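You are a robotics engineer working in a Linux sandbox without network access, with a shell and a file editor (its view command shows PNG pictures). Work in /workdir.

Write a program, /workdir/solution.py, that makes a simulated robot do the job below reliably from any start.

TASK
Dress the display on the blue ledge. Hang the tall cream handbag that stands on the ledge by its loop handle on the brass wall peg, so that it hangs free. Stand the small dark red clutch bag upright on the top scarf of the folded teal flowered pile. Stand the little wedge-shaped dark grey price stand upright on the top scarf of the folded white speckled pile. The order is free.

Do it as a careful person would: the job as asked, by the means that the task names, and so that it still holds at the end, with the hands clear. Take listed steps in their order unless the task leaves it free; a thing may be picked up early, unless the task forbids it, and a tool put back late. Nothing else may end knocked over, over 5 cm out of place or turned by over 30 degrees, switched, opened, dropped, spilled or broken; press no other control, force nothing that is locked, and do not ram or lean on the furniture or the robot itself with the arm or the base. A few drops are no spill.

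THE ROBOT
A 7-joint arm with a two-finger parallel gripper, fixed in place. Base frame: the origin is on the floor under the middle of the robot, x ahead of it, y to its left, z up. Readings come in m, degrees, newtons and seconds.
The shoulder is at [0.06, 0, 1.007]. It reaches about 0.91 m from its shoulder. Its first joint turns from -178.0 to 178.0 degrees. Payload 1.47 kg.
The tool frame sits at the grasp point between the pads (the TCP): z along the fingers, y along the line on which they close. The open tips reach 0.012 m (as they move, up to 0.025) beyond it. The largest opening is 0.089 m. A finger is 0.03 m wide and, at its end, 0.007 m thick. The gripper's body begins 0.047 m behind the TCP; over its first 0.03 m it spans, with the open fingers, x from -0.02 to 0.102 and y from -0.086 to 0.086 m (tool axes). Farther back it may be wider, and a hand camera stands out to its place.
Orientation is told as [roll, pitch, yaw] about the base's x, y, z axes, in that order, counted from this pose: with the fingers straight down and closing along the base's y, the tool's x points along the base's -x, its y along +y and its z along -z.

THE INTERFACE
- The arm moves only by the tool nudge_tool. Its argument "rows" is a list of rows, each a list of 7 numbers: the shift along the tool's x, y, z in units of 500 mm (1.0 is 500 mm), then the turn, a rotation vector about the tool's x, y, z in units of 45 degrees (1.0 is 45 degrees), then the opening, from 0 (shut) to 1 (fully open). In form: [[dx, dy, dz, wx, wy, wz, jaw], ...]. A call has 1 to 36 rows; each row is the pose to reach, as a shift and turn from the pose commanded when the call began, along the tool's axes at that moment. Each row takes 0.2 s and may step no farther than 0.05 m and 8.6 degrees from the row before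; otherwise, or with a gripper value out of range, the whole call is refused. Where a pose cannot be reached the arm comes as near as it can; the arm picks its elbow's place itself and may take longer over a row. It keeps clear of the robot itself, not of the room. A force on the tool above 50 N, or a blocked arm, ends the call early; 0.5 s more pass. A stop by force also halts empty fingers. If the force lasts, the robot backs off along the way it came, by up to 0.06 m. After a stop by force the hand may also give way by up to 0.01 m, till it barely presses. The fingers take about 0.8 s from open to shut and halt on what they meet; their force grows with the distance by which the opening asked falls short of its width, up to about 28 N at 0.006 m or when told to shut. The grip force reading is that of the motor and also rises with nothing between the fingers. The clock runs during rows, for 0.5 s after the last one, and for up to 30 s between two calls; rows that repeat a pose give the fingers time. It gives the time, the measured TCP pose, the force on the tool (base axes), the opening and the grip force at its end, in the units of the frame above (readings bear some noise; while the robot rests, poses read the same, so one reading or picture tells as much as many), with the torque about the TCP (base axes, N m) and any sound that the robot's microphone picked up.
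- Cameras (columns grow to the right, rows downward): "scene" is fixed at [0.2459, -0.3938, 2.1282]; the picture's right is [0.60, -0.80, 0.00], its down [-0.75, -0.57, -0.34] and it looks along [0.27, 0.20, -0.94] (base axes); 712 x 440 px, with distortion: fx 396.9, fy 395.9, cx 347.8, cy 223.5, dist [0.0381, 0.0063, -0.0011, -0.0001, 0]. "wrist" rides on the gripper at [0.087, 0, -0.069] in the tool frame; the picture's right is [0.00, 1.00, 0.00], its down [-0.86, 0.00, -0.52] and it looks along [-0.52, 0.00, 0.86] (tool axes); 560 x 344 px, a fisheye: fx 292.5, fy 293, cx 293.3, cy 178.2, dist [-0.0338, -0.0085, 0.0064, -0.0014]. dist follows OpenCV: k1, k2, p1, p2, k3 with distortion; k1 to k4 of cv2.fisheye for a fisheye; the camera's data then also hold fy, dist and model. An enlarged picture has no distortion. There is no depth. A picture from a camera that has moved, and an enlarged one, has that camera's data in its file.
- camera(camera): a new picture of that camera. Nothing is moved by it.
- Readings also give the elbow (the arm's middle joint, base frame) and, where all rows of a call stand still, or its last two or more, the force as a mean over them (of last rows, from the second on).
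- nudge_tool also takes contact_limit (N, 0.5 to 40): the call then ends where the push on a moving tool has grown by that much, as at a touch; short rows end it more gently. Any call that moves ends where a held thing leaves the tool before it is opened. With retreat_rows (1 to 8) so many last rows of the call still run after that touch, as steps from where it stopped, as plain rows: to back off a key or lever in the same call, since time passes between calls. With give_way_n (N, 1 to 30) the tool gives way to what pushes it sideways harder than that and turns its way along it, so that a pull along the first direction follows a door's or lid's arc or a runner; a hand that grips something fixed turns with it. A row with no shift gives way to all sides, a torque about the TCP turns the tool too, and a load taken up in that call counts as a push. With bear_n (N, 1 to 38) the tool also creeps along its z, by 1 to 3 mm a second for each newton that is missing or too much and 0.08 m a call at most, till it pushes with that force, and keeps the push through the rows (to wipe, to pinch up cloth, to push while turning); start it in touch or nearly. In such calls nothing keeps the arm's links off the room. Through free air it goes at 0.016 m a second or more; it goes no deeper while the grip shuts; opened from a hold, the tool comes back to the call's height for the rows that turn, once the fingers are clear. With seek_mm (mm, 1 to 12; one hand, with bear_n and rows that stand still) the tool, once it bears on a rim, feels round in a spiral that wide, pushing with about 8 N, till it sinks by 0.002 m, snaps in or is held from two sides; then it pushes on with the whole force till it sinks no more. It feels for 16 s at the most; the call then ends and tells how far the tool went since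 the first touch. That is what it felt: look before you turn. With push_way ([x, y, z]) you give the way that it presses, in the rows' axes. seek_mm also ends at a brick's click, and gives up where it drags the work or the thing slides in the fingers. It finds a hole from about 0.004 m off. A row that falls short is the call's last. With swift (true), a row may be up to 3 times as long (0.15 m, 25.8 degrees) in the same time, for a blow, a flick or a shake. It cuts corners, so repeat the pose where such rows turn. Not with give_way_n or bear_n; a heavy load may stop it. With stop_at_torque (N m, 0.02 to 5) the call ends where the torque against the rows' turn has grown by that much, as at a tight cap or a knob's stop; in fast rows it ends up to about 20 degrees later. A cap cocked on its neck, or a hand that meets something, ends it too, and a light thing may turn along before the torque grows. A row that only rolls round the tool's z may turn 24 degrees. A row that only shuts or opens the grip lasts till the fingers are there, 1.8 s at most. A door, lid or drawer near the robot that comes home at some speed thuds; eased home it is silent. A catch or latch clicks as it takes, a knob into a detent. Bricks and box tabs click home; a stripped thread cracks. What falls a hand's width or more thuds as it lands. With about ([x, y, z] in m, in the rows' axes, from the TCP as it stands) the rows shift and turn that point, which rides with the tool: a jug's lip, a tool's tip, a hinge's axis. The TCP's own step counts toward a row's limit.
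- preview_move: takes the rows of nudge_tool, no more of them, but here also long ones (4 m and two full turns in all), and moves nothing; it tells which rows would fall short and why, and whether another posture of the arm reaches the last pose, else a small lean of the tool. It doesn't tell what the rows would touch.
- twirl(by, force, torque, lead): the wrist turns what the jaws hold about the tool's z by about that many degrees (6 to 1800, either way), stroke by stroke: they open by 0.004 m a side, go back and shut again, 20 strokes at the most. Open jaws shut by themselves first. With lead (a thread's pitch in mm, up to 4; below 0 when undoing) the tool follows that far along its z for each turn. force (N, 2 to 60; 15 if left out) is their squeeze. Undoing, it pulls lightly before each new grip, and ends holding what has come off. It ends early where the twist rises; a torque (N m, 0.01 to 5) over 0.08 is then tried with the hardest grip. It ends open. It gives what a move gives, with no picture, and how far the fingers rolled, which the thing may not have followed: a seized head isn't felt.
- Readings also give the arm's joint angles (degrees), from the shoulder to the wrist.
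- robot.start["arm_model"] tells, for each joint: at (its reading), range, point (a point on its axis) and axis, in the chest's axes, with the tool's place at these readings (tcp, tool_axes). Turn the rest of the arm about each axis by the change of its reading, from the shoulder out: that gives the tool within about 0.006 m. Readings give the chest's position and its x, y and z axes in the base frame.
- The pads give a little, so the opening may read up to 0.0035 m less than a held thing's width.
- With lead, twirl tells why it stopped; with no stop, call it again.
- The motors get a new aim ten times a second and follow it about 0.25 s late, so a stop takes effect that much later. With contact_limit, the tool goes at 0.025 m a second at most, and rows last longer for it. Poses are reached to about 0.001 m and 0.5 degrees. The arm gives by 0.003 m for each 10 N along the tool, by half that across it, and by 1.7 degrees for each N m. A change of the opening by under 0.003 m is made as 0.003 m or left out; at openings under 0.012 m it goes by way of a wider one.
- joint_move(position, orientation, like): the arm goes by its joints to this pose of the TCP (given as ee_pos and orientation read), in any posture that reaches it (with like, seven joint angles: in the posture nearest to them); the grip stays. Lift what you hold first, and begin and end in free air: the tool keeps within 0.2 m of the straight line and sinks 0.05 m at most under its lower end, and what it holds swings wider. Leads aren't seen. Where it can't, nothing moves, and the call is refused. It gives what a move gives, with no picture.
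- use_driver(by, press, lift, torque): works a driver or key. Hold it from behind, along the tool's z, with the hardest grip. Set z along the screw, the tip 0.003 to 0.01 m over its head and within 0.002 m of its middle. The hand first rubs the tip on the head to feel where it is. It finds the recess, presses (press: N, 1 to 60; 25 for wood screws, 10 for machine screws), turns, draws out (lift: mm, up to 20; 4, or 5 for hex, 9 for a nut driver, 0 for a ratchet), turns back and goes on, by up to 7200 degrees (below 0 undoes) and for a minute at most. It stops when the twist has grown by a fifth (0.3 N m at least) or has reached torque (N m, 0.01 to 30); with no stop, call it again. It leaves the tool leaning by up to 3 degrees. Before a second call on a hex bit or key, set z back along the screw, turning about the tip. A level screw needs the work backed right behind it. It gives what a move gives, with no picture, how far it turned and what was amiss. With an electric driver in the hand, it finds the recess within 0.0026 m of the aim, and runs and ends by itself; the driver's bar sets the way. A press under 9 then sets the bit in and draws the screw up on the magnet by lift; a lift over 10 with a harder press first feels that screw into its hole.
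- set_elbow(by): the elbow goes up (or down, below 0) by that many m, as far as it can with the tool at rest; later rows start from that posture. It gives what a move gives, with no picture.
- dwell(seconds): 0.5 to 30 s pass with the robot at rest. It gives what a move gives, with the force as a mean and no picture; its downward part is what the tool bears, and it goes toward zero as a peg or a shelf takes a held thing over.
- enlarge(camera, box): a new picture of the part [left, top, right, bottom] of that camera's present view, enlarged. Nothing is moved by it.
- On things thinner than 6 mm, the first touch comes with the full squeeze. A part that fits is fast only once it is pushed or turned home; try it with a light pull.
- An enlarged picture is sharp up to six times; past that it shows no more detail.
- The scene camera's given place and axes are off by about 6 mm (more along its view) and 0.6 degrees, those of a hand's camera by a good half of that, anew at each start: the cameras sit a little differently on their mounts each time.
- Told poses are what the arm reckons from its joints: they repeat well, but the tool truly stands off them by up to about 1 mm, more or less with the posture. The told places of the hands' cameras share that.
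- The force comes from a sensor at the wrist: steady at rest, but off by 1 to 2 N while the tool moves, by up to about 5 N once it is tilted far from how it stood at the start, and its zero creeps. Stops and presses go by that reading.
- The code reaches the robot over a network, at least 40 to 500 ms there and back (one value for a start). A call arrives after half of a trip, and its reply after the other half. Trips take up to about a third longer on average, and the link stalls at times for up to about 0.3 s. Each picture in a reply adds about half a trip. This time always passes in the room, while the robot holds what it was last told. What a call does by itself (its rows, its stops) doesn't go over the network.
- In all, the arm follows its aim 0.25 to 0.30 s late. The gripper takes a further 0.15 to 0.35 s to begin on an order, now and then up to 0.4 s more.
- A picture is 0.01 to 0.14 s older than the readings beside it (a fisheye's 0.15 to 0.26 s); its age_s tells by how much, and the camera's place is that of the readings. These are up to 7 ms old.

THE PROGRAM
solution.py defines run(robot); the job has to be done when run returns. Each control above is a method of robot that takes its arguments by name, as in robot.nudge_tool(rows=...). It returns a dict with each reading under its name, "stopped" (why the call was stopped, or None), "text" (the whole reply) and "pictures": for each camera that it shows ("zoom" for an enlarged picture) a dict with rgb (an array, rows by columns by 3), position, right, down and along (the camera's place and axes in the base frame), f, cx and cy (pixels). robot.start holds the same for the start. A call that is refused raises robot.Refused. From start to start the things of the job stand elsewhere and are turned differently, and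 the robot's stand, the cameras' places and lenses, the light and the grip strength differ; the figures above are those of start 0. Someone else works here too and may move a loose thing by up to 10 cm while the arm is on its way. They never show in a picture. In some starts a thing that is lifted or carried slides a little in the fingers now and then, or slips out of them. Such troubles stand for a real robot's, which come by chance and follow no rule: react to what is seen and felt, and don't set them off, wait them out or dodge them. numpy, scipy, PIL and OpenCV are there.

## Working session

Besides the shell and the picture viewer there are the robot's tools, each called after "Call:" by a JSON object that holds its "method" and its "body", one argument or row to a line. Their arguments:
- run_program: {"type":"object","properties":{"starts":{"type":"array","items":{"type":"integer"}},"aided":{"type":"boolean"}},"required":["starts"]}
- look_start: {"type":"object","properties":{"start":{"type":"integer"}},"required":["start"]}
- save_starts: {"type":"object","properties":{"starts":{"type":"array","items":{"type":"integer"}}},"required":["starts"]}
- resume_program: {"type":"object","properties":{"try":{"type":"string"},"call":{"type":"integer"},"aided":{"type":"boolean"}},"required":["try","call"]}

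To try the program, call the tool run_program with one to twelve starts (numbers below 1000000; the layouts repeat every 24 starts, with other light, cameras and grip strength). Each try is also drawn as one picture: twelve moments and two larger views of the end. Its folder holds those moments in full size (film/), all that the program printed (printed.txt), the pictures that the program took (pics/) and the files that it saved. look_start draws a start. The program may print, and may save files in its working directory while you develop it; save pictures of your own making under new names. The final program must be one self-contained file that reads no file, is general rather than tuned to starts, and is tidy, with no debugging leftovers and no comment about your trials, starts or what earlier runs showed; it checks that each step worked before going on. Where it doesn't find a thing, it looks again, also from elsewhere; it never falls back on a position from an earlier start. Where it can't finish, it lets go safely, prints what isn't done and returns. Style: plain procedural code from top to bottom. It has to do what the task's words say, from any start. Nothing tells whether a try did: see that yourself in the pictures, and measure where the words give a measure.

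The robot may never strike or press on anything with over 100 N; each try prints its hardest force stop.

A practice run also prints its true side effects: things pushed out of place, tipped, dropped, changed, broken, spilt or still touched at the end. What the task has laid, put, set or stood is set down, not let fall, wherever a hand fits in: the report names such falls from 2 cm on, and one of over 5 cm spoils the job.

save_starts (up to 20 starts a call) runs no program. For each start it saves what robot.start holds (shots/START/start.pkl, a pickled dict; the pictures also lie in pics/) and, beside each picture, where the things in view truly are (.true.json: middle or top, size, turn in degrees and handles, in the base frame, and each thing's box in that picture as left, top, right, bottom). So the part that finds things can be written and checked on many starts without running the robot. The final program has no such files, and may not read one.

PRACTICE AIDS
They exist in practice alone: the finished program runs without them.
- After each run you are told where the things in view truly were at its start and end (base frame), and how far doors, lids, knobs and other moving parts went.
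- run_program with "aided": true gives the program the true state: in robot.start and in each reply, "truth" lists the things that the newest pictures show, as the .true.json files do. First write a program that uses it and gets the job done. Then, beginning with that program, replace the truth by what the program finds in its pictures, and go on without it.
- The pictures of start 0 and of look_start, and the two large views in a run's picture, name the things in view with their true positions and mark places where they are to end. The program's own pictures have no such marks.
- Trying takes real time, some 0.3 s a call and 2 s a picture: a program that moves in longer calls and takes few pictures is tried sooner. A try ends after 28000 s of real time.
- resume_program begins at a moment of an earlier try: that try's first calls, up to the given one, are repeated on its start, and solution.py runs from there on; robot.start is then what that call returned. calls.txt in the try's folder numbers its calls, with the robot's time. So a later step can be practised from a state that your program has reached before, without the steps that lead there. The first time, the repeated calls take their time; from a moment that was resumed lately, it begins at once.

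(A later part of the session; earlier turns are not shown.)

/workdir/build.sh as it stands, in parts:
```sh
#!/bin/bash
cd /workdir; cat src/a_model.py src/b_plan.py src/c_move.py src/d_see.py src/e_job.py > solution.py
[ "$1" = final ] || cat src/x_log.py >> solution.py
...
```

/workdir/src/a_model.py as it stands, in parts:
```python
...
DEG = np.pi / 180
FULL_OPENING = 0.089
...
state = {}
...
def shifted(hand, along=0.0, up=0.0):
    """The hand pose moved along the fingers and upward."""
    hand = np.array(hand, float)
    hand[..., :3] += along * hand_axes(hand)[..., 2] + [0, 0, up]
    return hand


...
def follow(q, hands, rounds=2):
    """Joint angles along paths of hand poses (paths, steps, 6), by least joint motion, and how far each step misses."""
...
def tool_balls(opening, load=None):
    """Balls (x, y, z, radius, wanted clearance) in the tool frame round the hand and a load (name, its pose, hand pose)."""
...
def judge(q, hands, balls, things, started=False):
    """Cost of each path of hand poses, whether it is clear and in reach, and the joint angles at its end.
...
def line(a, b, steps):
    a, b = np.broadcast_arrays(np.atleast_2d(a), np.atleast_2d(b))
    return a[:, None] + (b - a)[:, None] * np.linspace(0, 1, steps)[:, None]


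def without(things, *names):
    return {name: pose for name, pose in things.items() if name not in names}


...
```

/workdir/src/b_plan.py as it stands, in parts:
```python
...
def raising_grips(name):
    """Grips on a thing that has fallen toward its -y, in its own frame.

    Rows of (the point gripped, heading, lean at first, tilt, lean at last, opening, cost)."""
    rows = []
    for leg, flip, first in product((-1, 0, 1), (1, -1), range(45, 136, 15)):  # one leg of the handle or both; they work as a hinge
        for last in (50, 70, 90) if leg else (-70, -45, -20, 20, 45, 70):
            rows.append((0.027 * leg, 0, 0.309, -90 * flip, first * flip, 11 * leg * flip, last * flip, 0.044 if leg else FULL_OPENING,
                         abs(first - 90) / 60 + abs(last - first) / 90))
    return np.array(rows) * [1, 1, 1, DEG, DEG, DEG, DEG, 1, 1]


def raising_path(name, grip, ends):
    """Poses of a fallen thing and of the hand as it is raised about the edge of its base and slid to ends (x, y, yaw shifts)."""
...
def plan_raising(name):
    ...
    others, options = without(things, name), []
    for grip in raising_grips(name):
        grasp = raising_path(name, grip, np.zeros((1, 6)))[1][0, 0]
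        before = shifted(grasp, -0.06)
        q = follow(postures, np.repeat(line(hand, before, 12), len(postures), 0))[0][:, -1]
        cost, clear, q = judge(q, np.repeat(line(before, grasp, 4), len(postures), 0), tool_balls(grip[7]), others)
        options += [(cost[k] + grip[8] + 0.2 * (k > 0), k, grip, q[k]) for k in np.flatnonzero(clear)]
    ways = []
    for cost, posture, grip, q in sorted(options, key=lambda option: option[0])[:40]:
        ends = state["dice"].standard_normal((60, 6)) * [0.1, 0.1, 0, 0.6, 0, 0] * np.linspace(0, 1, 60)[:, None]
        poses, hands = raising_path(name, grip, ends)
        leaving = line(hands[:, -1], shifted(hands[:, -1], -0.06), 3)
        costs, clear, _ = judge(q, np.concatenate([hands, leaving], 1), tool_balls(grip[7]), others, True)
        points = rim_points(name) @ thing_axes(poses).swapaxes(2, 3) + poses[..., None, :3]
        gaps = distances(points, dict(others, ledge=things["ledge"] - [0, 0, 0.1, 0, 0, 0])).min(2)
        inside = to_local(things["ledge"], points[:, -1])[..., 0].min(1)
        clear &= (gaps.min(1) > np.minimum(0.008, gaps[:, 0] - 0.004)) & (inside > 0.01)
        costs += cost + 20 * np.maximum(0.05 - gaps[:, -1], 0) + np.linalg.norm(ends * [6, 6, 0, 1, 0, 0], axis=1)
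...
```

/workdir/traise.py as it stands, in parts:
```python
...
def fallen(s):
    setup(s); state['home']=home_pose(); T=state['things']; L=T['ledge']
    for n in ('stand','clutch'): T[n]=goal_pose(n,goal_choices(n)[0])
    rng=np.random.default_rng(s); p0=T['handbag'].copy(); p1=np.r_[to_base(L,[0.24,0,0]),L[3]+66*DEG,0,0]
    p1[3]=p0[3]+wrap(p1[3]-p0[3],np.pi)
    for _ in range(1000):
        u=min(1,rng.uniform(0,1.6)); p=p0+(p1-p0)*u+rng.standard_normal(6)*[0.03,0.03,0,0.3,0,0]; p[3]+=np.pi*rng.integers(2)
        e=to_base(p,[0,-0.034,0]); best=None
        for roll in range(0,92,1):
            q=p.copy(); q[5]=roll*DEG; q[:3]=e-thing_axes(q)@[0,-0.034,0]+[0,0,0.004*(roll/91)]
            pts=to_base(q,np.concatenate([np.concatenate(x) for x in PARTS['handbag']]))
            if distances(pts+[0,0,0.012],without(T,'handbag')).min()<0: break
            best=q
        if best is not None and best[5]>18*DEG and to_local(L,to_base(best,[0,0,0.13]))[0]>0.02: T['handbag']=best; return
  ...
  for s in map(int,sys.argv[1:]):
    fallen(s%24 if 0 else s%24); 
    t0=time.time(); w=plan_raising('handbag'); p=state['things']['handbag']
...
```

```bash
cd /workdir && export OMP_NUM_THREADS=1; cat > t3.py <<'EOF'
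from traise import *
for s in (15,18,20,11):
    fallen(s); name='handbag'; things=state['things']; hand,postures=state['home']; others=without(things,name); R=[]; seen=set()
    for grip in raising_grips(name):
        if tuple(grip[:6]) in seen: continue
        seen.add(tuple(grip[:6]))
        grasp = raising_path(name, grip, np.zeros((1, 6)))[1][0, 0]; before = shifted(grasp, -0.06)
        q = follow(postures, np.repeat(line(hand, before, 12), len(postures), 0))[0][:, -1]
        cost, clear, _ = judge(q, np.repeat(line(before, grasp, 4), len(postures), 0), tool_balls(grip[7]), others)
        k=cost.argmin(); R.append((cost[k],k,grip,q[k],before,grasp))
    R.sort(key=lambda r:r[0]); print(s,'ledge',things['ledge'][:4].round(2),'clear',sum(r[0]<5 for r in R))
    for c,k,grip,q,b,g in R[:3]: print('  %.1f'%c,k,grip[0],np.round(grip[3:5]/DEG),P(g),*why(q,line(b,g,4)[0],tool_balls(grip[7]),others))
EOF
python3 t3.py
```

```text
15 ledge [0.48 0.1  0.87 0.  ] clear 30
  0.0 2 0.0 [  90. -105.] (-0.062 0.058 0.044|-17 -14 0) [] miss 0.0006 [24, -4, -4, 129, 9, 66, 32]
  0.0 0 0.0 [-90. 105.] (-0.062 0.058 0.044|163 14 0) [] miss 0.0006 [37, -4, -17, 129, 8, 66, -147]
  0.0 2 0.027 [  90. -105.] (-0.070 0.032 0.044|-28 -14 0) [] miss 0.0006 [21, -8, -5, 133, 10, 65, 39]
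18 ledge [0.42 0.05 0.87 0.  ] clear 23
  0.0 2 0.027 [-90. 120.] (-0.060 0.012 0.043|162 29 -0) [] miss 0.0009 [99, -62, -78, 128, -34, 94, -115]
  0.0 0 0.027 [  90. -120.] (-0.060 0.012 0.043|-18 -29 0) [] miss 0.0006 [-17, -5, 20, 131, 12, 82, 16]
  0.0 2 0.0 [-90. 120.] (-0.057 0.040 0.043|173 29 0) [] miss 0.0009 [108, -60, -79, 125, -34, 96, -121]
20 ledge [0.48 0.05 0.87 0.  ] clear 22
  0.0 0 0.027 [  90. -120.] (-0.134 0.103 0.043|-21 -29 0) [] miss 0.0007 [-15, -8, 30, 133, 21, 79, 27]
  0.0 2 0.027 [-90. 120.] (-0.134 0.103 0.043|159 29 -0) [] miss 0.0008 [106, -54, -77, 133, -26, 81, -107]
  0.0 2 0.0 [-90. 120.] (-0.129 0.130 0.043|170 29 0) [] miss 0.0008 [117, -50, -82, 127, -25, 84, -115]
11 ledge [0.42 0.   0.87 0.  ] clear 0
  9.8 2 0.027 [-90. 135.] (0.115 0.140 0.299|147 116 10) ['ledge0 -0.17@1 arm'] miss 0.0099 [144, -97, -74, 65, 18, 107, -56]
  20.8 1 0.027 [  90. -135.] (0.115 0.140 0.299|-33 -116 -10) ['ledge0 0.46@1 arm'] miss 0.0143 [10, 91, 80, -19, 57, 141, 142]
  50.8 2 0.0 [-90. 135.] (0.129 0.165 0.299|151 116 0) ['ledge0 -0.57@3 arm'] miss 0.0417 [166, -103, -48, 42, 1, 119, -53]
```

```bash
cd /workdir && python3 - <<'EOF'
p='src/b_plan.py'; s=open(p).read()
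old=s[s.index("    for leg, flip, first in product"):s.index("    return np.array(rows) * [1, 1, 1, DEG")]
s=s.replace(old,'''    for leg, flip, first in product((-1, 0, 1), (1, -1), (-90, -70, -50, 45, 60, 75, 90, 105, 120, 135)):
        for last in np.sign(first) * np.array((50, 70, 90) if leg else (-45, -20, 20, 45, 70)):  # one leg of the handle, or both
            rows.append((0.027 * leg, 0, 0.309, -90 * flip, first * flip, 11 * leg * flip, last * flip, 0.044 if leg else FULL_OPENING,
                         abs(abs(first) - 90) / 60 + abs(last - first) / 90))
''')
s=s.replace('''key=lambda option: option[0])[:40]:
''','''key=lambda option: option[0]):
        if len(ways) > 200:
            break
''')
open(p,'w').write(s)
EOF
sed -i 's/fallen(s%24 if 0 else s%24)/fallen(s)/; s/setup(s); state/setup(s%24); state/' traise.py
export OMP_NUM_THREADS=1; (python3 traise.py 11 15 18 20 $(seq 24 45) > v/p1.txt 2>&1 & python3 traise.py $(seq 46 71) > v/p2.txt 2>&1; wait); cat v/p1.txt v/p2.txt | awk 'NR<=4 || /FAIL|False/' | cut -c1-190; cat v/p1.txt v/p2.txt | awk '{print $NF}' | sort -n | tail -3
```

```text
11 (0.208 0.121 0.012|-119 0 19) crown [0.11 0.18 0.35] FAIL 2s
15 (0.230 -0.033 0.038|-107 0 91) crown [-0.11  0.07  0.03] p2 op 0.089 c3.9 045|-17 1 0) -> 36|-26 20 0) bag (0.127 -0.047 0.000|-116 0 0) True 11s
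18 (0.244 0.004 0.038|-97 0 91) crown [-0.11  0.05  0.03] p0 op 0.089 c6.0 45|173 -1 0) -> 6|152 -20 0) bag (0.192 0.085 0.000|-118 0 0) True 9s
20 (0.169 0.076 0.038|-100 0 91) crown [-0.18  0.14  0.03] p2 op 0.089 c4.2 4|-10 -14 0) -> 36|-28 20 0) bag (0.155 0.030 0.000|-118 0 0) True 9s
38 (0.185 0.031 0.038|-92 0 91) crown [-0.17  0.05  0.03] FAIL 5s
59 (0.277 0.069 0.024|-130 0 40) crown [0.1  0.22 0.3 ] FAIL 2s
61 (0.160 0.011 0.038|-95 0 91) crown [-0.19  0.04  0.03] FAIL 5s
64 (0.200 -0.043 0.038|-91 0 91) crown [-0.15 -0.04  0.03] FAIL 6s
69 (0.252 0.075 0.028|36 0 49) crown [ 0.41 -0.14  0.26] FAIL 5s
11s
11s
12s
```

```bash
cd /workdir && sed -i 's/standard_normal((60, 6)) \* \[0.1, 0.1, 0, 0.6, 0, 0\] \* np.linspace(0, 1, 60)\[:, None\]/uniform(-1, 1, (100, 6)) * [0.2, 0.2, 0, 2, 0, 0] * np.linspace(0, 1, 100)[:, None] ** 0.7/' src/b_plan.py; export OMP_NUM_THREADS=1; (python3 traise.py 38 59 61 3 > v/p1.txt 2>&1 & python3 traise.py 64 69 18 20 > v/p2.txt 2>&1; wait); cat v/p1.txt v/p2.txt | cut -c1-190; sed -i 's/for s in (15,18,20,11)/for s in (59,69,11)/' t3.py; python3 t3.py
```

```text
38 (0.185 0.031 0.038|-92 0 91) crown [-0.17  0.05  0.03] p0 op 0.044 c4.2 43|9 -29 -0) -> |-81 -70 11) bag (0.124 -0.011 0.000|-171 0 0) True 8s
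59 (0.277 0.069 0.024|-130 0 40) crown [0.1  0.22 0.3 ] FAIL 2s
61 (0.160 0.011 0.038|-95 0 91) crown [-0.19  0.04  0.03] p0 op 0.044 c5.4 3|-16 -29 0) -> -94 -70 -11) bag (0.228 -0.047 0.000|176 0 0) True 11s
3 (0.044 0.062 0.038|53 0 91) crown [ 0.33 -0.15  0.03] p0 op 0.089 c1.9 45|-37 -1 0) -> 29|-36 70 0) bag (0.118 0.070 0.000|54 0 0) True 13s
64 (0.200 -0.043 0.038|-91 0 91) crown [-0.15 -0.04  0.03] p2 op 0.044 c3.9 3|168 29 -0) -> 29|96 70 11) bag (0.116 0.043 0.000|-174 0 0) True 10s
69 (0.252 0.075 0.028|36 0 49) crown [ 0.41 -0.14  0.26] FAIL 5s
18 (0.244 0.004 0.038|-97 0 91) crown [-0.11  0.05  0.03] p2 op 0.044 c3.5 3|162 29 -0) -> 5|104 90 11) bag (0.147 -0.003 0.000|-166 0 0) True 11s
20 (0.169 0.076 0.038|-100 0 91) crown [-0.18  0.14  0.03] p0 op 0.044 c3.8 3|-21 -29 0) -> -92 -90 -11) bag (0.137 -0.093 0.000|178 0 0) True 12s
59 ledge [0.42 0.   0.87 0.  ] clear 0
  7.9 2 0.027 [-90. 135.] (0.115 0.167 0.259|133 94 8) [] miss 0.0109 [139, -86, -81, 68, 7, 103, -70]
  9.0 1 0.027 [  90. -135.] (0.115 0.167 0.259|-47 -94 -8) [] miss 0.0133 [-41, 75, 85, 67, 21, 106, 101]
  15.6 0 0.027 [ 90. -45.] (0.109 0.177 0.272|-47 -4 -8) ['ledge2 -0.42@1 ball18'] miss 0.0172 [-4, 22, 35, 61, -11, 110, 75]
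69 ledge [0.42 0.05 0.87 0.  ] clear 3
  0.0 2 -0.027 [-90. 120.] (0.360 -0.121 0.235|-46 70 -7) [] miss 0.0005 [0, 25, 8, 86, -84, 52, 94]
  0.0 2 -0.027 [-90. 135.] (0.359 -0.121 0.231|-46 85 -7) [] miss 0.0006 [-8, 26, 19, 93, -110, 61, 112]
  0.0 1 -0.027 [  90. -135.] (0.359 -0.121 0.231|134 -85 7) [] miss 0.0006 [-7, 26, 18, 93, -110, 61, -68]
11 ledge [0.42 0.   0.87 0.  ] clear 0
  9.8 2 0.027 [-90. 135.] (0.115 0.140 0.299|147 116 10) ['ledge0 -0.17@1 arm'] miss 0.0099 [144, -97, -74, 65, 18, 107, -56]
  20.8 1 0.027 [  90. -135.] (0.115 0.140 0.299|-33 -116 -10) ['ledge0 0.46@1 arm'] miss 0.0143 [10, 91, 80, -19, 57, 141, 142]
  20.9 1 0.027 [-90. -90.] (0.097 0.152 0.300|147 -109 10) ['ledge2 -1.87@2 ball12', 'robot0 0.34@0 arm'] miss 0.0009 [-21, -21, 61, 139, -105, 75, -53]
```

```bash
cd /workdir && ls && wc -l src/* && cat build.sh && cat src/a_model.py
```

```text
__pycache__
build.sh
colstat.py
ex
exp.py
kin.py
lib.py
mont.py
pics
runs
shots
solution.py
src
src_v1
start0
summ.py
t1.py
t2.py
t3.py
tab.py
tf.py
tlog.py
tplan.py
traise.py
tsee.py
tvis.py
v
  288 src/a_model.py
  231 src/b_plan.py
   40 src/c_move.py
  354 src/d_see.py
  302 src/e_job.py
   21 src/x_jm.py
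   61 src/x_log.py
   20 src/x_survey.py
   46 src/x_try.py
 1363 total
#!/bin/bash
cd /workdir; cat src/a_model.py src/b_plan.py src/c_move.py src/d_see.py src/e_job.py > solution.py
[ "$1" = final ] || cat src/x_log.py >> solution.py
python3 -m py_compile solution.py && wc -l solution.py
"""Dress the display: hang the handbag on the peg, stand the clutch bag and the price stand on their piles.

A thing's pose is (x, y, z, yaw, pitch, roll), for the middle of its foot in the base frame. A hand pose
is (x, y, z, heading, lean, tilt): the fingers lean from straight down toward the heading, the camera
rides on their upper side, and tilt takes their closing line out of level. Units are m, rad and N.
"""
from itertools import product

import cv2
import numpy as np
from scipy.spatial.transform import Rotation

DEG = np.pi / 180
FULL_OPENING = 0.089
LEDGE_HEIGHT = 0.87
PEG_RADIUS = 0.007
PEG_LENGTH = 0.17
HANDLE_TOP = 0.355
HANDLE_STRAP = 0.012
PILE_HEIGHT = {"dark scarf": 0.004, "teal": 0.04, "white": 0.02}

# Solid parts as boxes (x0, x1, y0, y1, z0, z1) in each thing's own frame. The ledge's frame lies on its
# front edge with x toward the back wall; the peg's frame lies at its tip with x along it.
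BOXES = {
    "ledge": [(0, 0.43, -0.74, 0.9, -0.5, 0), (0.425, 0.6, -1.3, 0.9, -0.5, 1.2), (0.04, 0.43, 0.232, 0.27, 0, 1.2),
              (0.105, 0.43, -1.3, -0.245, 0.625, 1.2)],
    "dark scarf": [(-0.076, 0.076, -0.076, 0.076, 0, 0.005)],
    "loose folds": [(-0.076, 0.076, -0.076, 0.076, 0, 0.035)],
    "rack": [(-0.04, 0.04, -0.04, 0.04, 0, 0.012), (-0.01, 0.02, -0.01, 0.01, 0, 0.257),
             (-0.145, 0, -0.021, 0.021, 0.082, 0.257)],
    "peg": [(0, PEG_LENGTH, -PEG_RADIUS, PEG_RADIUS, -PEG_RADIUS, PEG_RADIUS)],
    "teal": [(-0.088, 0.088, -0.068, 0.068, 0, 0.04)],
    "white": [(-0.066, 0.066, -0.056, 0.056, 0, 0.02)],
    "handbag": [(-0.095, 0.095, -0.038, 0.038, 0, 0.19), (-0.08, 0.08, -0.024, 0.024, 0.19, 0.27),
                (-0.037, 0.037, -0.004, 0.004, 0.27, HANDLE_TOP)],
    "clutch": [(-0.086, 0.086, -0.033, 0.033, 0, 0.05), (-0.077, 0.077, -0.026, 0.026, 0.05, 0.078),
               (-0.064, 0.064, -0.017, 0.017, 0.078, 0.1)],
    "stand": [(-0.033, 0.033, -0.03, 0.03, 0, 0.012), (-0.033, 0.033, -0.016, 0.016, 0.012, 0.032)],
    "robot": [(-0.15, -0.07, 0.14, 0.22, 0.7, 1.5), (-0.25, 0.03, 0.05, 0.31, 1.5, 1.8), (-0.2, 0.2, -0.2, 0.2, 0, 0.76)],
}

# Balls round the arm's links: (joint that carries it, x, y, z from the shoulder with all joints at zero, radius).
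ARM_BALLS = np.array([
    (1, 0, 0.075, 0.08, 0.055), (1, 0, 0.03, 0.15, 0.06), (2, 0.01, 0, 0.22, 0.055), (2, 0.053, 0.01, 0.293, 0.06),
    (3, 0.053, -0.07, 0.293, 0.055), (3, 0, -0.07, 0.35, 0.055), (3, -0.025, -0.01, 0.405, 0.055),
    (4, -0.025, 0, 0.465, 0.048), (4, -0.025, -0.03, 0.525, 0.045), (4, -0.025, -0.06, 0.58, 0.04),
    (4, -0.025, -0.055, 0.635, 0.048), (5, -0.025, 0.02, 0.635, 0.052), (5, -0.06, 0.01, 0.64, 0.05),
    (5, -0.101, 0, 0.635, 0.05), (5, -0.101, 0, 0.685, 0.046)])

# Balls round the gripper's body and its camera in the tool frame: (x, y, z, radius).
HAND_BALLS = np.array([
    (0, 0, -0.16, 0.052), (0, 0.014, -0.115, 0.037), (0, -0.014, -0.115, 0.037), (0, 0.024, -0.068, 0.029),
    (0, -0.024, -0.068, 0.029), (0.058, 0, -0.112, 0.016), (0.094, 0, -0.08, 0.024)])

state = {}


# ---------------------------------------------------------------- geometry and kinematics

def spin(axis, angle):
    """Rotation matrices about one unit axis for an array of angles."""
    k = np.array([[0, -axis[2], axis[1]], [axis[2], 0, -axis[0]], [-axis[1], axis[0], 0]], float)
    angle = np.asarray(angle, float)[..., None, None]
    return np.eye(3) + np.sin(angle) * k + (1 - np.cos(angle)) * (k @ k)


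def wrap(angle, period=2 * np.pi):
    return (angle + period / 2) % period - period / 2


def unit(vectors):
    return vectors / (np.linalg.norm(vectors, axis=-1, keepdims=True) + 1e-12)


def thing_axes(pose):
    pose = np.asarray(pose)
    return spin((0, 0, 1), pose[..., 3]) @ spin((0, 1, 0), pose[..., 4]) @ spin((1, 0, 0), pose[..., 5])


def upright(pose):
    return thing_axes(pose)[2, 2] > np.cos(12 * DEG)


def to_base(pose, points):
    return np.asarray(points, float) @ thing_axes(pose).T + pose[:3]


def to_local(pose, points):
    return (np.asarray(points, float) - pose[:3]) @ thing_axes(pose)


def hand_axes(hand):
    hand = np.asarray(hand)
    return spin((0, 0, 1), hand[..., 3]) @ spin((1, 0, 0), hand[..., 5]) @ spin((0, -1, 0), hand[..., 4]) * [1, -1, -1]


def tool_frame(reading):
    axes = Rotation.from_euler("xyz", reading["orientation"], degrees=True).as_matrix() * [-1, 1, -1]
    return np.array(reading["ee_pos"], float), axes


def hand_poses(places, axes, near):
    """Hand poses from places and tool axes, their headings within half a turn of near."""
    angles = Rotation.from_matrix(np.reshape(axes * [1, -1, -1], (-1, 3, 3))).as_euler("ZXY").reshape(np.shape(places))
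    return np.concatenate([places, near + wrap(angles[..., :1] - near), -angles[..., 2:], angles[..., 1:2]], -1)


def hand_now():
    place, axes = tool_frame(state["now"])
    return hand_poses(place, axes, np.arctan2(place[1], place[0]) - joints_now()[6])  # whole turns of the last joint count


def joints_now():
    return np.array(state["now"]["joint angles"], float) * DEG


def shifted(hand, along=0.0, up=0.0):
    """The hand pose moved along the fingers and upward."""
    hand = np.array(hand, float)
    hand[..., :3] += along * hand_axes(hand)[..., 2] + [0, 0, up]
    return hand


def forward(q):
    """For rows of joint angles: each link's rotation and shift, the TCP and the tool's axes."""
    arm = state["arm"]
    turn, shift = np.eye(3)[None], np.zeros((1, 3))
    turns, shifts = [], []
    for j in range(7):
        pivot = turn @ arm["points"][j] + shift
        turn = turn @ spin(arm["axes"][j], q[:, j])
        shift = pivot - turn @ arm["points"][j]
        turns.append(turn)
        shifts.append(shift)
    return np.stack(turns, 1), np.stack(shifts, 1), turn @ arm["tcp"] + shift, turn @ arm["tool"]


def joint_lines(turns, shifts):
    arm = state["arm"]
    return (turns @ arm["points"][:, :, None])[..., 0] + shifts, (turns @ arm["axes"][:, :, None])[..., 0]


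def learn_arm(start):
    """Keep the arm's model in the base frame, with all joints at zero."""
    model, origin, chest = start["arm_model"], np.array(start["chest position"]), np.array(start["chest axes"])
    axes = np.array(model["axis"]) @ chest
    state["arm"] = {"points": np.array(model["point"]) @ chest + origin, "tcp": np.array(model["tcp"]) @ chest + origin,
                    "axes": axes / np.linalg.norm(axes, axis=1, keepdims=True),
                    "tool": Rotation.from_matrix((np.array(model["tool_axes"]) @ chest).T).as_matrix()}
    turns, shifts, tcp, tool = forward(-DEG * np.array([model["at"]]))
    points, axes = joint_lines(turns, shifts)
    limits = np.array(model["range"]) * DEG
    limits[3], limits[5] = (23 * DEG, 160 * DEG), (-70 * DEG, 160 * DEG)  # stretched out, or folded onto itself
    state["arm"] = {"points": points[0], "axes": axes[0], "tcp": tcp[0], "tool": tool[0], "limits": limits}


def follow(q, hands, rounds=2):
    """Joint angles along paths of hand poses (paths, steps, 6), by least joint motion, and how far each step misses."""
    axes = hand_axes(hands)
    q = np.broadcast_to(q, (len(hands), 7))
    track, misses = [], []
    for k in range(hands.shape[1]):
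        for _ in range(rounds):
            turns, shifts, tcp, tool = forward(q)
            points, lines = joint_lines(turns, shifts)
            turn = axes[:, k] @ tool.transpose(0, 2, 1)
            error = np.c_[hands[:, k, :3] - tcp, 0.15 * (turn[:, [2, 0, 1], [1, 2, 0]] - turn[:, [1, 2, 0], [2, 0, 1]])]
            rates = np.concatenate([np.cross(lines, tcp[:, None] - points), 0.3 * lines], 2)
            step = (rates @ np.linalg.solve(rates.transpose(0, 2, 1) @ rates + 3e-5 * np.eye(6), error[..., None]))[..., 0]
            q = q + step / np.maximum(1, np.abs(step).max(1, keepdims=True) / 0.4)
        track.append(q)
        misses.append(np.linalg.norm(error, axis=1))
    return np.stack(track, 1), np.stack(misses, 1)


# ---------------------------------------------------------------- clearance and routes

def tip_reach(opening):
    """How far the finger tips stand beyond the TCP: they swing on cranks."""
    return np.sqrt(0.055 ** 2 - (opening / 2 - 0.009) ** 2) - 0.03


def tool_balls(opening, load=None):
    """Balls (x, y, z, radius, wanted clearance) in the tool frame round the hand and a load (name, its pose, hand pose)."""
    y, z = opening / 2, tip_reach(opening)
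    finger = [(x, y + 0.004, z - 0.005, 0.005, 0.008) for x in (-0.01, 0.01)]
    finger += [(x, y + 0.008, z - 0.022, 0.009, 0.008) for x in (-0.007, 0.007)]
    finger += [(0, y + 0.008, z - 0.042, 0.015, 0.01), (0, 0.04 + 0.75 * y, -0.062, 0.018, 0.012)]
    balls = [np.c_[HAND_BALLS, np.full(len(HAND_BALLS), 0.016)], finger, np.array(finger) * [1, -1, 1, 1, 1]]
    if load:
        name, pose, hand = load
        rim = (to_base(pose, rim_points(name)) - hand[:3]) @ hand_axes(hand)
        balls.append(np.c_[rim, np.tile((0, 0.02), (len(rim), 1))])
    return np.vstack(balls)


def rim_points(name):
    """Points along the edges of a thing's boxes."""
    rims = []
    for box in np.reshape(BOXES[name], (-1, 3, 2)):
        counts = np.ceil((box[:, 1] - box[:, 0]) / 0.045).astype(int) + 1
        points = np.stack(np.meshgrid(*[np.linspace(*side, n) for side, n in zip(box, counts)]), -1).reshape(-1, 3)
        rims.append(points[((points == box[:, 0]) | (points == box[:, 1])).sum(1) >= 2])
    return np.vstack(rims)


def ball_centres(q, balls):
    """For rows of joint angles: where the arm's balls and the tool's balls are."""
    turns, shifts, tcp, tool = forward(q)
    link = ARM_BALLS[:, 0].astype(int)
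    on_arm = (turns[:, link] @ (ARM_BALLS[:, 1:4] + state["arm"]["points"][0])[:, :, None])[..., 0] + shifts[:, link]
    return np.concatenate([on_arm, balls[:, :3] @ tool.transpose(0, 2, 1) + tcp[:, None]], 1)


def distances(points, things):
    """How far points lie from the nearest thing; below zero inside it."""
    flat = np.ascontiguousarray(points.reshape(-1, 3).T, np.float32)
    nearest = np.ones(flat.shape[1], np.float32)
    for name, pose in things.items():
        local = np.float32(thing_axes(pose).T) @ (flat - np.float32(pose[:3, None]))
        for box in BOXES[name]:
            a, b, c = [np.abs(v - (lo + hi) / 2) - (hi - lo) / 2 for v, lo, hi in zip(local, box[::2], box[1::2])]
            outside = np.sqrt(np.maximum(a, 0) ** 2 + np.maximum(b, 0) ** 2 + np.maximum(c, 0) ** 2)
            np.minimum(nearest, outside + np.minimum(np.maximum(np.maximum(a, b), c), 0), out=nearest)
    return nearest.reshape(points.shape[:-1])


def room_left(q, balls, things):
    """For rows of joint angles: the least clearance as a share of the wanted one, the joints' limits included."""
    limits = state["arm"]["limits"]
    radius, wanted = np.r_[ARM_BALLS[:, 4], balls[:, 3]], np.r_[np.full(len(ARM_BALLS), 0.03), balls[:, 4]]
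    slack = np.minimum(q - limits[:, 0], limits[:, 1] - q).min(1) / (22 * DEG)
    return np.minimum(((distances(ball_centres(q, balls), things) - radius) / wanted).min(1), slack)


def judge(q, hands, balls, things, started=False):
    """Cost of each path of hand poses, whether it is clear and in reach, and the joint angles at its end.

    A path that has started in a tight spot only has to get no tighter."""
    track, misses = follow(q, hands)
    room = room_left(track.reshape(-1, 7), balls, things).reshape(misses.shape)
    room = np.minimum(room, 1.5 - misses / 0.006)
    tight = np.maximum(1.2 - room, 0)
    cost = 2 * (tight ** 2).mean(1) + tight.max(1) + 0.1 * np.linalg.norm(np.diff(track, axis=1), axis=2).sum(1)
    clear = room.min(1) > (np.minimum(0.3, room[:, 0] - 0.05) if started else 0.3)
    return cost + 5 * ~clear, clear, track[:, -1]


def line(a, b, steps):
    a, b = np.broadcast_arrays(np.atleast_2d(a), np.atleast_2d(b))
    return a[:, None] + (b - a)[:, None] * np.linspace(0, 1, steps)[:, None]


def without(things, *names):
    return {name: pose for name, pose in things.items() if name not in names}


def route(q, a, b, balls, things, load=None):
    """A clear curved path from hand pose a to b and the joint angles at its end, or None.

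    A load stays upright, low and over the ledge as far as the room allows."""
    span = max(np.linalg.norm(b[:3] - a[:3]), 0.25 * np.abs(b[3:] - a[3:]).max())
    steps = int(np.clip(span / 0.02, 12, 28))

    def bent(bends, count):
        waves = np.sin(np.pi * np.outer(np.linspace(0, 1, count), np.arange(1, 5)))
        return line(a, b, count) + waves @ bends

    def rate(paths):
        cost, clear, ends = judge(q, paths, balls, things, True)
        cost = cost + np.linalg.norm(np.diff(paths[..., :3], axis=1), axis=2).sum(1)
        if load:
            foot = to_local(things["ledge"], paths[..., :3] + load[1][:3] - load[2][:3])
            cost = cost + 6 * foot[..., 2].mean(1) + 25 * np.maximum(0.06 - foot[..., 0], 0).mean(1)
        return cost, clear, ends

    spread = np.outer([1, 0.5, 0.3, 0.15], [0.07, 0.07, 0.04 if load else 0.07, 0.5, 0 if load else 0.25, 0])
    spread = spread * np.clip(span / 0.3, 0.4, 1)
    elite = np.zeros((1, 4, 6))
    for generation in range(12):
        cost, clear, ends = rate(bent(elite[:1], 3 * steps))
        if clear[0] and (generation >= (6 if load else 3) or cost[0] < 0.6 + 1.5 * span):
            return bent(elite[:1], 3 * steps)[0], ends[0]
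        bends = np.concatenate([elite, elite.mean(0) + spread * state["dice"].standard_normal((80, 4, 6))])
        elite = bends[np.argsort(rate(bent(bends, steps))[0])[:10]]
        spread = 0.4 * spread + 0.6 * elite.std(0)
    return None
```

```bash
cd /workdir && cat src/b_plan.py
```

```text
# ---------------------------------------------------------------- grasps and goals

APPROACH_OPENING = {"stand": 0.084, "clutch": 0.076, "handbag": 0.05}
GRIP_WIDTH = {"stand": 0.066, "clutch": 0.03, "handbag": 0.008}
HELD_OPENING = {"stand": (0.045, 0.078), "clutch": (0.012, 0.05), "handbag": (0.003, 0.02)}
RETREAT = {"stand": (-0.04, 0.06), "clutch": (-0.04, 0.06), "handbag": (-0.08, 0.02)}
SUPPORT = {"stand": "white", "clutch": "teal", "handbag": "peg"}
SQUARE = {"stand": np.pi / 2, "clutch": 0, "handbag": 0}
HANDY_HEADING = {"stand": -15 * DEG, "clutch": 0, "handbag": 65 * DEG}
BASE_EDGE = {"stand": 0.03, "clutch": 0.031, "handbag": 0.034}
LIFT = 0.022
PEG_ENTRY = 0.03
PEG_DEPTH = 0.065
THREAD_DROP = 0.044
HANGING = PEG_RADIUS + HANDLE_STRAP - HANDLE_TOP


def grasp_choices(name):
    """Rows of (turn off the thing's x, lean, the TCP's place ahead and up, the way in from back and above, cost)."""
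    reach, rows = tip_reach(GRIP_WIDTH[name]), []
    if name == "stand":  # by its two triangular ends, the tips just clear of what it stands on
        for side, off, lean, rise, way in product((-90, 90), (0, -9, 9, -17, 17), (8, 20, 30, 40, 50, 60), (0, 0.006),
                                                  ((0.06, 0.02), (0.01, 0.07))):
            sin, cos = np.sin(lean * DEG), np.cos(lean * DEG)
            rows.append((side + off, lean, (0.01 - reach) * sin, 0.0045 + rise + 0.015 * sin + reach * cos, *way,
                         abs(off) / 15 + abs(lean - 30) / 100 + 80 * rise))
    elif name == "clutch":  # high on its flanks, beside the price tag that hangs toward its -x
        for side, off, lean, way in product((0, 180), (0, -12, 12), (0, 7, 14, 21, 28, 36), ((0.05, 0.035), (0, 0.07))):
            ahead = -0.011 - reach * np.sin(lean * DEG) if side else 0.011
            rows.append((side + off, lean, ahead, 0.094, *way, abs(off) / 10 + abs(lean - 10) / 40))
    else:  # by the crown of its handle, flat between the pads
        for side, off, lean, way in product((0, 180), (0, -15, 15, -28, 28), (65, 75, 85, 95),
                                            ((0.08, 0.015), (0.05, 0.045), (0.02, 0.06))):
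            rows.append((side + off, lean, -0.006 * np.sin(lean * DEG), HANDLE_TOP - 0.004 + 0.006 * np.cos(lean * DEG), *way,
                         abs(off) / 20 + abs(lean - 85) / 100 + 2 * way[1]))
    return np.array(rows) * [DEG, DEG, 1, 1, 1, 1, 1]


def grasp_pose(foot, heading, choice):
    """The hand pose that holds a thing standing at some place."""
    _, lean, ahead, up, *_ = choice
    heading = state["things"]["ledge"][3] + wrap(heading - state["things"]["ledge"][3])
    return np.array([foot[0] + ahead * np.cos(heading), foot[1] + ahead * np.sin(heading), foot[2] + up, heading, lean, 0])


def goal_choices(name):
    """Rows of (x, y, z of the thing's foot at its goal, the hand's heading, cost)."""
    support, facing = state["things"][SUPPORT[name]].copy(), state["things"]["ledge"][3]
    support[3] = facing + wrap(support[3] - facing, np.pi)
    if name == "handbag":
        rows = [(PEG_DEPTH, 0, HANGING, 90 - off, (off / 30) ** 2) for off in (12, 18, 24, 30, 36, 42)]
    elif name == "clutch":
        rows = [(off, off, PILE_HEIGHT["teal"], turn, abs(turn) / 25 - 60 * off) for off in (0, -0.009) for turn in (0, -10, -25, -90)]
    else:
        rows = [(0, 0, PILE_HEIGHT["white"], turn, abs(turn + 50) / 200) for turn in (-20, -35, -50, -65, -80)]
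    return np.array([(*to_base(support, row[:3]), support[3] + row[3] * DEG, row[4]) for row in rows])


def spare_choices(name):
    """Like goal_choices, for free spots on the ledge where a thing can be taken anew or is out of the way."""
    things = state["things"]
    spots = state["dice"].uniform((0.09, -0.2, 0, -35 * DEG), (0.31, 0.13, 0, 35 * DEG), (300, 4))
    places, headings = to_base(things["ledge"], spots[:, :3]), things["ledge"][3] + HANDY_HEADING[name] + spots[:, 3]
    others = np.array([things[other][:2] for other in SUPPORT if other != name and other in things] + [(0, 0)])
    apart = np.linalg.norm(places[:, None, :2] - others, axis=2).min(1)
    costs = 25 * np.maximum(0.26 - apart, 0) + np.abs(spots[:, 3]) + 3 * np.linalg.norm(places - things[name][:3], axis=1)
    return np.c_[places, headings, costs][np.argsort(costs)[:60:5]]


def goal_pose(name, goal):
    return np.array([*goal[:3], goal[3] + SQUARE[name], 0, 0])


def set_down_poses(name, goal, choice):
    """Hand poses before, over and at a goal, and after letting go."""
    at = grasp_pose(goal, goal[3], choice)
    if not on_peg(name, goal):
        return np.array([shifted(at, up=LIFT), shifted(at, up=LIFT), at, shifted(at, *RETREAT[name])])
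    over = shifted(at, up=THREAD_DROP - HANDLE_STRAP - PEG_RADIUS)
    at = shifted(at, up=0.018)  # the fingers reach below the strap and meet the peg first
    before = over - np.r_[spin((0, 0, 1), state["things"]["peg"][3]) @ [PEG_DEPTH + PEG_ENTRY, 0, 0], 0, 0, 0]
    return np.array([before, over, at, shifted(at, *RETREAT[name])])


def on_peg(name, goal):
    return name == "handbag" and goal[2] > LEDGE_HEIGHT + 0.03


def home_pose():
    """A hand pose in the free air before the ledge, and three postures for it: elbow up, to the left, to the right."""
    heading = state["things"]["ledge"][3] - 25 * DEG
    hand = np.array([*(state["arm"]["points"][0] + [0.33 * np.cos(heading), 0.33 * np.sin(heading), 0.3]), heading, 30 * DEG, 0])
    seeds = DEG * np.array([(0, -30, 0, 95, 0, 85, 0), (-45, -45, 30, 95, 20, 85, 0), (45, -45, -30, 95, -20, 85, 0)])
    seeds[:, 0] += heading
    return hand, follow(seeds, np.tile(hand, (3, 4, 1)), 4)[0][:, -1]


def plan(name, goals):
    """The best way to take a thing and bring it to one of some goals, from the home pose, or None."""
    things, pose, (hand, postures) = state["things"], state["things"][name], state["home"]
    others, opening = without(things, name), APPROACH_OPENING[name]
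    choices = np.repeat(grasp_choices(name), len(postures), 0)
    posture = np.arange(len(choices)) % len(postures)
    grasps = np.array([grasp_pose(pose, pose[3] + choice[0], choice) for choice in choices])
    befores = np.array([shifted(grasp, -choice[4], choice[5]) for grasp, choice in zip(grasps, choices)])
    q = follow(postures[posture], line(hand, befores, 16))[0][:, -1]
    costs, clear, q = judge(q, line(befores, grasps, 5), tool_balls(opening), others)
    costs += choices[:, 6] + 0.2 * (posture > 0)
    options = []
    for i in [i for i in np.argsort(costs) if clear[i]][:40]:
        poses = np.array([set_down_poses(name, goal, choices[i]) for goal in goals])
        q_goal = follow(q[i], line(grasps[i], poses[:, 0], 16))[0][:, -1]
        ending = np.concatenate([line(poses[:, k], poses[:, k + 1], 4) for k in range(3)], 1)
        cost, fits, _ = judge(q_goal, ending, tool_balls(min(GRIP_WIDTH[name] + 0.03, FULL_OPENING)), others)
        options += [(costs[i] + cost[k] + goals[k, 4], i, k) for k in np.flatnonzero(fits)]
    tried = set()
    for cost, i, k in sorted(options):
        if (posture[i], choices[i, 0]) in tried or len(tried) == 4:
            continue
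        tried.add((posture[i], choices[i, 0]))
        there = route(postures[posture[i]], hand, befores[i], tool_balls(opening), things)
        if there is None:
            continue
        _, fits, q_grasp = judge(there[1], line(befores[i], grasps[i], 5), tool_balls(opening), others)
        load = (name, held_pose(name, pose, choices[i, 0]), grasps[i])
        target = set_down_poses(name, goals[k], choices[i])[0]
        if fits[0] and carry_route(q_grasp[0], shifted(grasps[i], up=LIFT), target, load):
            return {"name": name, "posture": posture[i], "path": there[0], "choice": choices[i], "goal": goals[k], "cost": cost}
    return None


def raising_grips(name):
    """Grips on a thing that has fallen toward its -y, in its own frame.

    Rows of (the point gripped, heading, lean at first, tilt, lean at last, opening, cost)."""
    rows = []
    for leg, flip, first in product((-1, 0, 1), (1, -1), (-90, -70, -50, 45, 60, 75, 90, 105, 120, 135)):
        for last in np.sign(first) * np.array((50, 70, 90) if leg else (-45, -20, 20, 45, 70)):  # one leg of the handle, or both
            rows.append((0.027 * leg, 0, 0.309, -90 * flip, first * flip, 11 * leg * flip, last * flip, 0.044 if leg else FULL_OPENING,
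                         abs(abs(first) - 90) / 60 + abs(last - first) / 90))
    return np.array(rows) * [1, 1, 1, DEG, DEG, DEG, DEG, 1, 1]


def raising_path(name, grip, ends):
    """Poses of a fallen thing and of the hand as it is raised about the edge of its base and slid to ends (x, y, yaw shifts)."""
    pose, edge = state["things"][name], np.array([0, -BASE_EDGE[name], 0])
    share = np.linspace(0, 1, 13)
    poses = pose * np.c_[np.ones((13, 4)), 1 - share, 1 - share] + ends[:, None] * np.clip(1.5 * share - 0.3, 0, 1)[:, None]
    poses[..., :3] += thing_axes(pose) @ edge - thing_axes(poses) @ edge
    poses[..., 2] += 0.012 * np.clip(5 * share - 4, 0, 1)
    own = np.tile(grip[:6], (13, 1))
    own[:, 4] += (grip[6] - grip[4]) * np.minimum(share / 0.6, 1)
    places = (thing_axes(poses) @ shifted(own, -0.012)[:, :3, None])[..., 0] + poses[..., :3]
    hands = hand_poses(places, thing_axes(poses) @ hand_axes(own), state["things"]["ledge"][3])
    hands[..., 3:] = np.unwrap(hands[..., 3:], axis=1)
    return poses, hands


def plan_raising(name):
    """The best way to set a fallen thing upright, from the home pose, or None."""
    things, (hand, postures) = state["things"], state["home"]
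    others, options = without(things, name), []
    for grip in raising_grips(name):
        grasp = raising_path(name, grip, np.zeros((1, 6)))[1][0, 0]
        before = shifted(grasp, -0.06)
        q = follow(postures, np.repeat(line(hand, before, 12), len(postures), 0))[0][:, -1]
        cost, clear, q = judge(q, np.repeat(line(before, grasp, 4), len(postures), 0), tool_balls(grip[7]), others)
        options += [(cost[k] + grip[8] + 0.2 * (k > 0), k, grip, q[k]) for k in np.flatnonzero(clear)]
    ways = []
    for cost, posture, grip, q in sorted(options, key=lambda option: option[0]):
        if len(ways) > 200:
            break
        ends = state["dice"].uniform(-1, 1, (100, 6)) * [0.2, 0.2, 0, 2, 0, 0] * np.linspace(0, 1, 100)[:, None] ** 0.7
        poses, hands = raising_path(name, grip, ends)
        leaving = line(hands[:, -1], shifted(hands[:, -1], -0.06), 3)
        costs, clear, _ = judge(q, np.concatenate([hands, leaving], 1), tool_balls(grip[7]), others, True)
        points = rim_points(name) @ thing_axes(poses).swapaxes(2, 3) + poses[..., None, :3]
        gaps = distances(points, dict(others, ledge=things["ledge"] - [0, 0, 0.1, 0, 0, 0])).min(2)
        inside = to_local(things["ledge"], points[:, -1])[..., 0].min(1)
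        clear &= (gaps.min(1) > np.minimum(0.008, gaps[:, 0] - 0.004)) & (inside > 0.01)
        costs += cost + 20 * np.maximum(0.05 - gaps[:, -1], 0) + np.linalg.norm(ends * [6, 6, 0, 1, 0, 0], axis=1)
        ways += [(costs[k], posture, grip, poses[k, -1], hands[k]) for k in np.flatnonzero(clear)]
    ways.sort(key=lambda way: way[0])
    fallback = None
    for cost, posture, grip, pose, hands in ways[:1] + ways[3:200:20]:
        there = route(postures[posture], hand, shifted(hands[0], -0.06), tool_balls(grip[7]), things)
        if there:
            way = {"name": name, "posture": posture, "path": there[0], "opening": grip[7], "hands": hands, "cost": cost,
                   "goal": np.r_[pose[:2], LEDGE_HEIGHT, pose[3] - SQUARE[name]]}
            if frees(way, [name], all):
                return way
            fallback = fallback or way
    return fallback


def held_pose(name, pose, turn):
    """A thing's pose once the closing fingers have turned it square to themselves."""
    return pose + [0, 0, 0, wrap(turn - SQUARE[name], np.pi), 0, 0]


def carry_route(q, hand, target, load):
    """A route for a load. It keeps well above the dark scarf, which the least touch would drag along."""
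    things = without(state["things"], load[0])
    if "dark scarf" in things:
        things["loose folds"] = things["dark scarf"]
    return route(q, hand, target, tool_balls(GRIP_WIDTH[load[0]], load), things, load)


def frees(way, names, test):
    """Whether any or all (the test) of some things can be brought to their goals once a planned move is made."""
    things = state["things"]
    state["things"] = dict(things, **{way["name"]: goal_pose(way["name"], way["goal"])})
    result = test(plan(name, goal_choices(name)) for name in names)
    state["things"] = things
    return result


def next_move(todo):
    """A thing to its goal or, where all are blocked, one to a free spot first. The hanging handbag must block no other."""
    small, last_resort = [name for name in todo if name != "handbag"], None
    for name in todo:
        way = plan(name, goal_choices(name))
        if way and (name in small or frees(way, small, all)):
            return way
    for name in todo[::-1] * 2:
        way = plan(name, spare_choices(name))
        if way and frees(way, small or todo, any):
            return way
        last_resort = last_resort or way
    return last_resort or ("handbag" in todo and plan("handbag", goal_choices("handbag")))
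```

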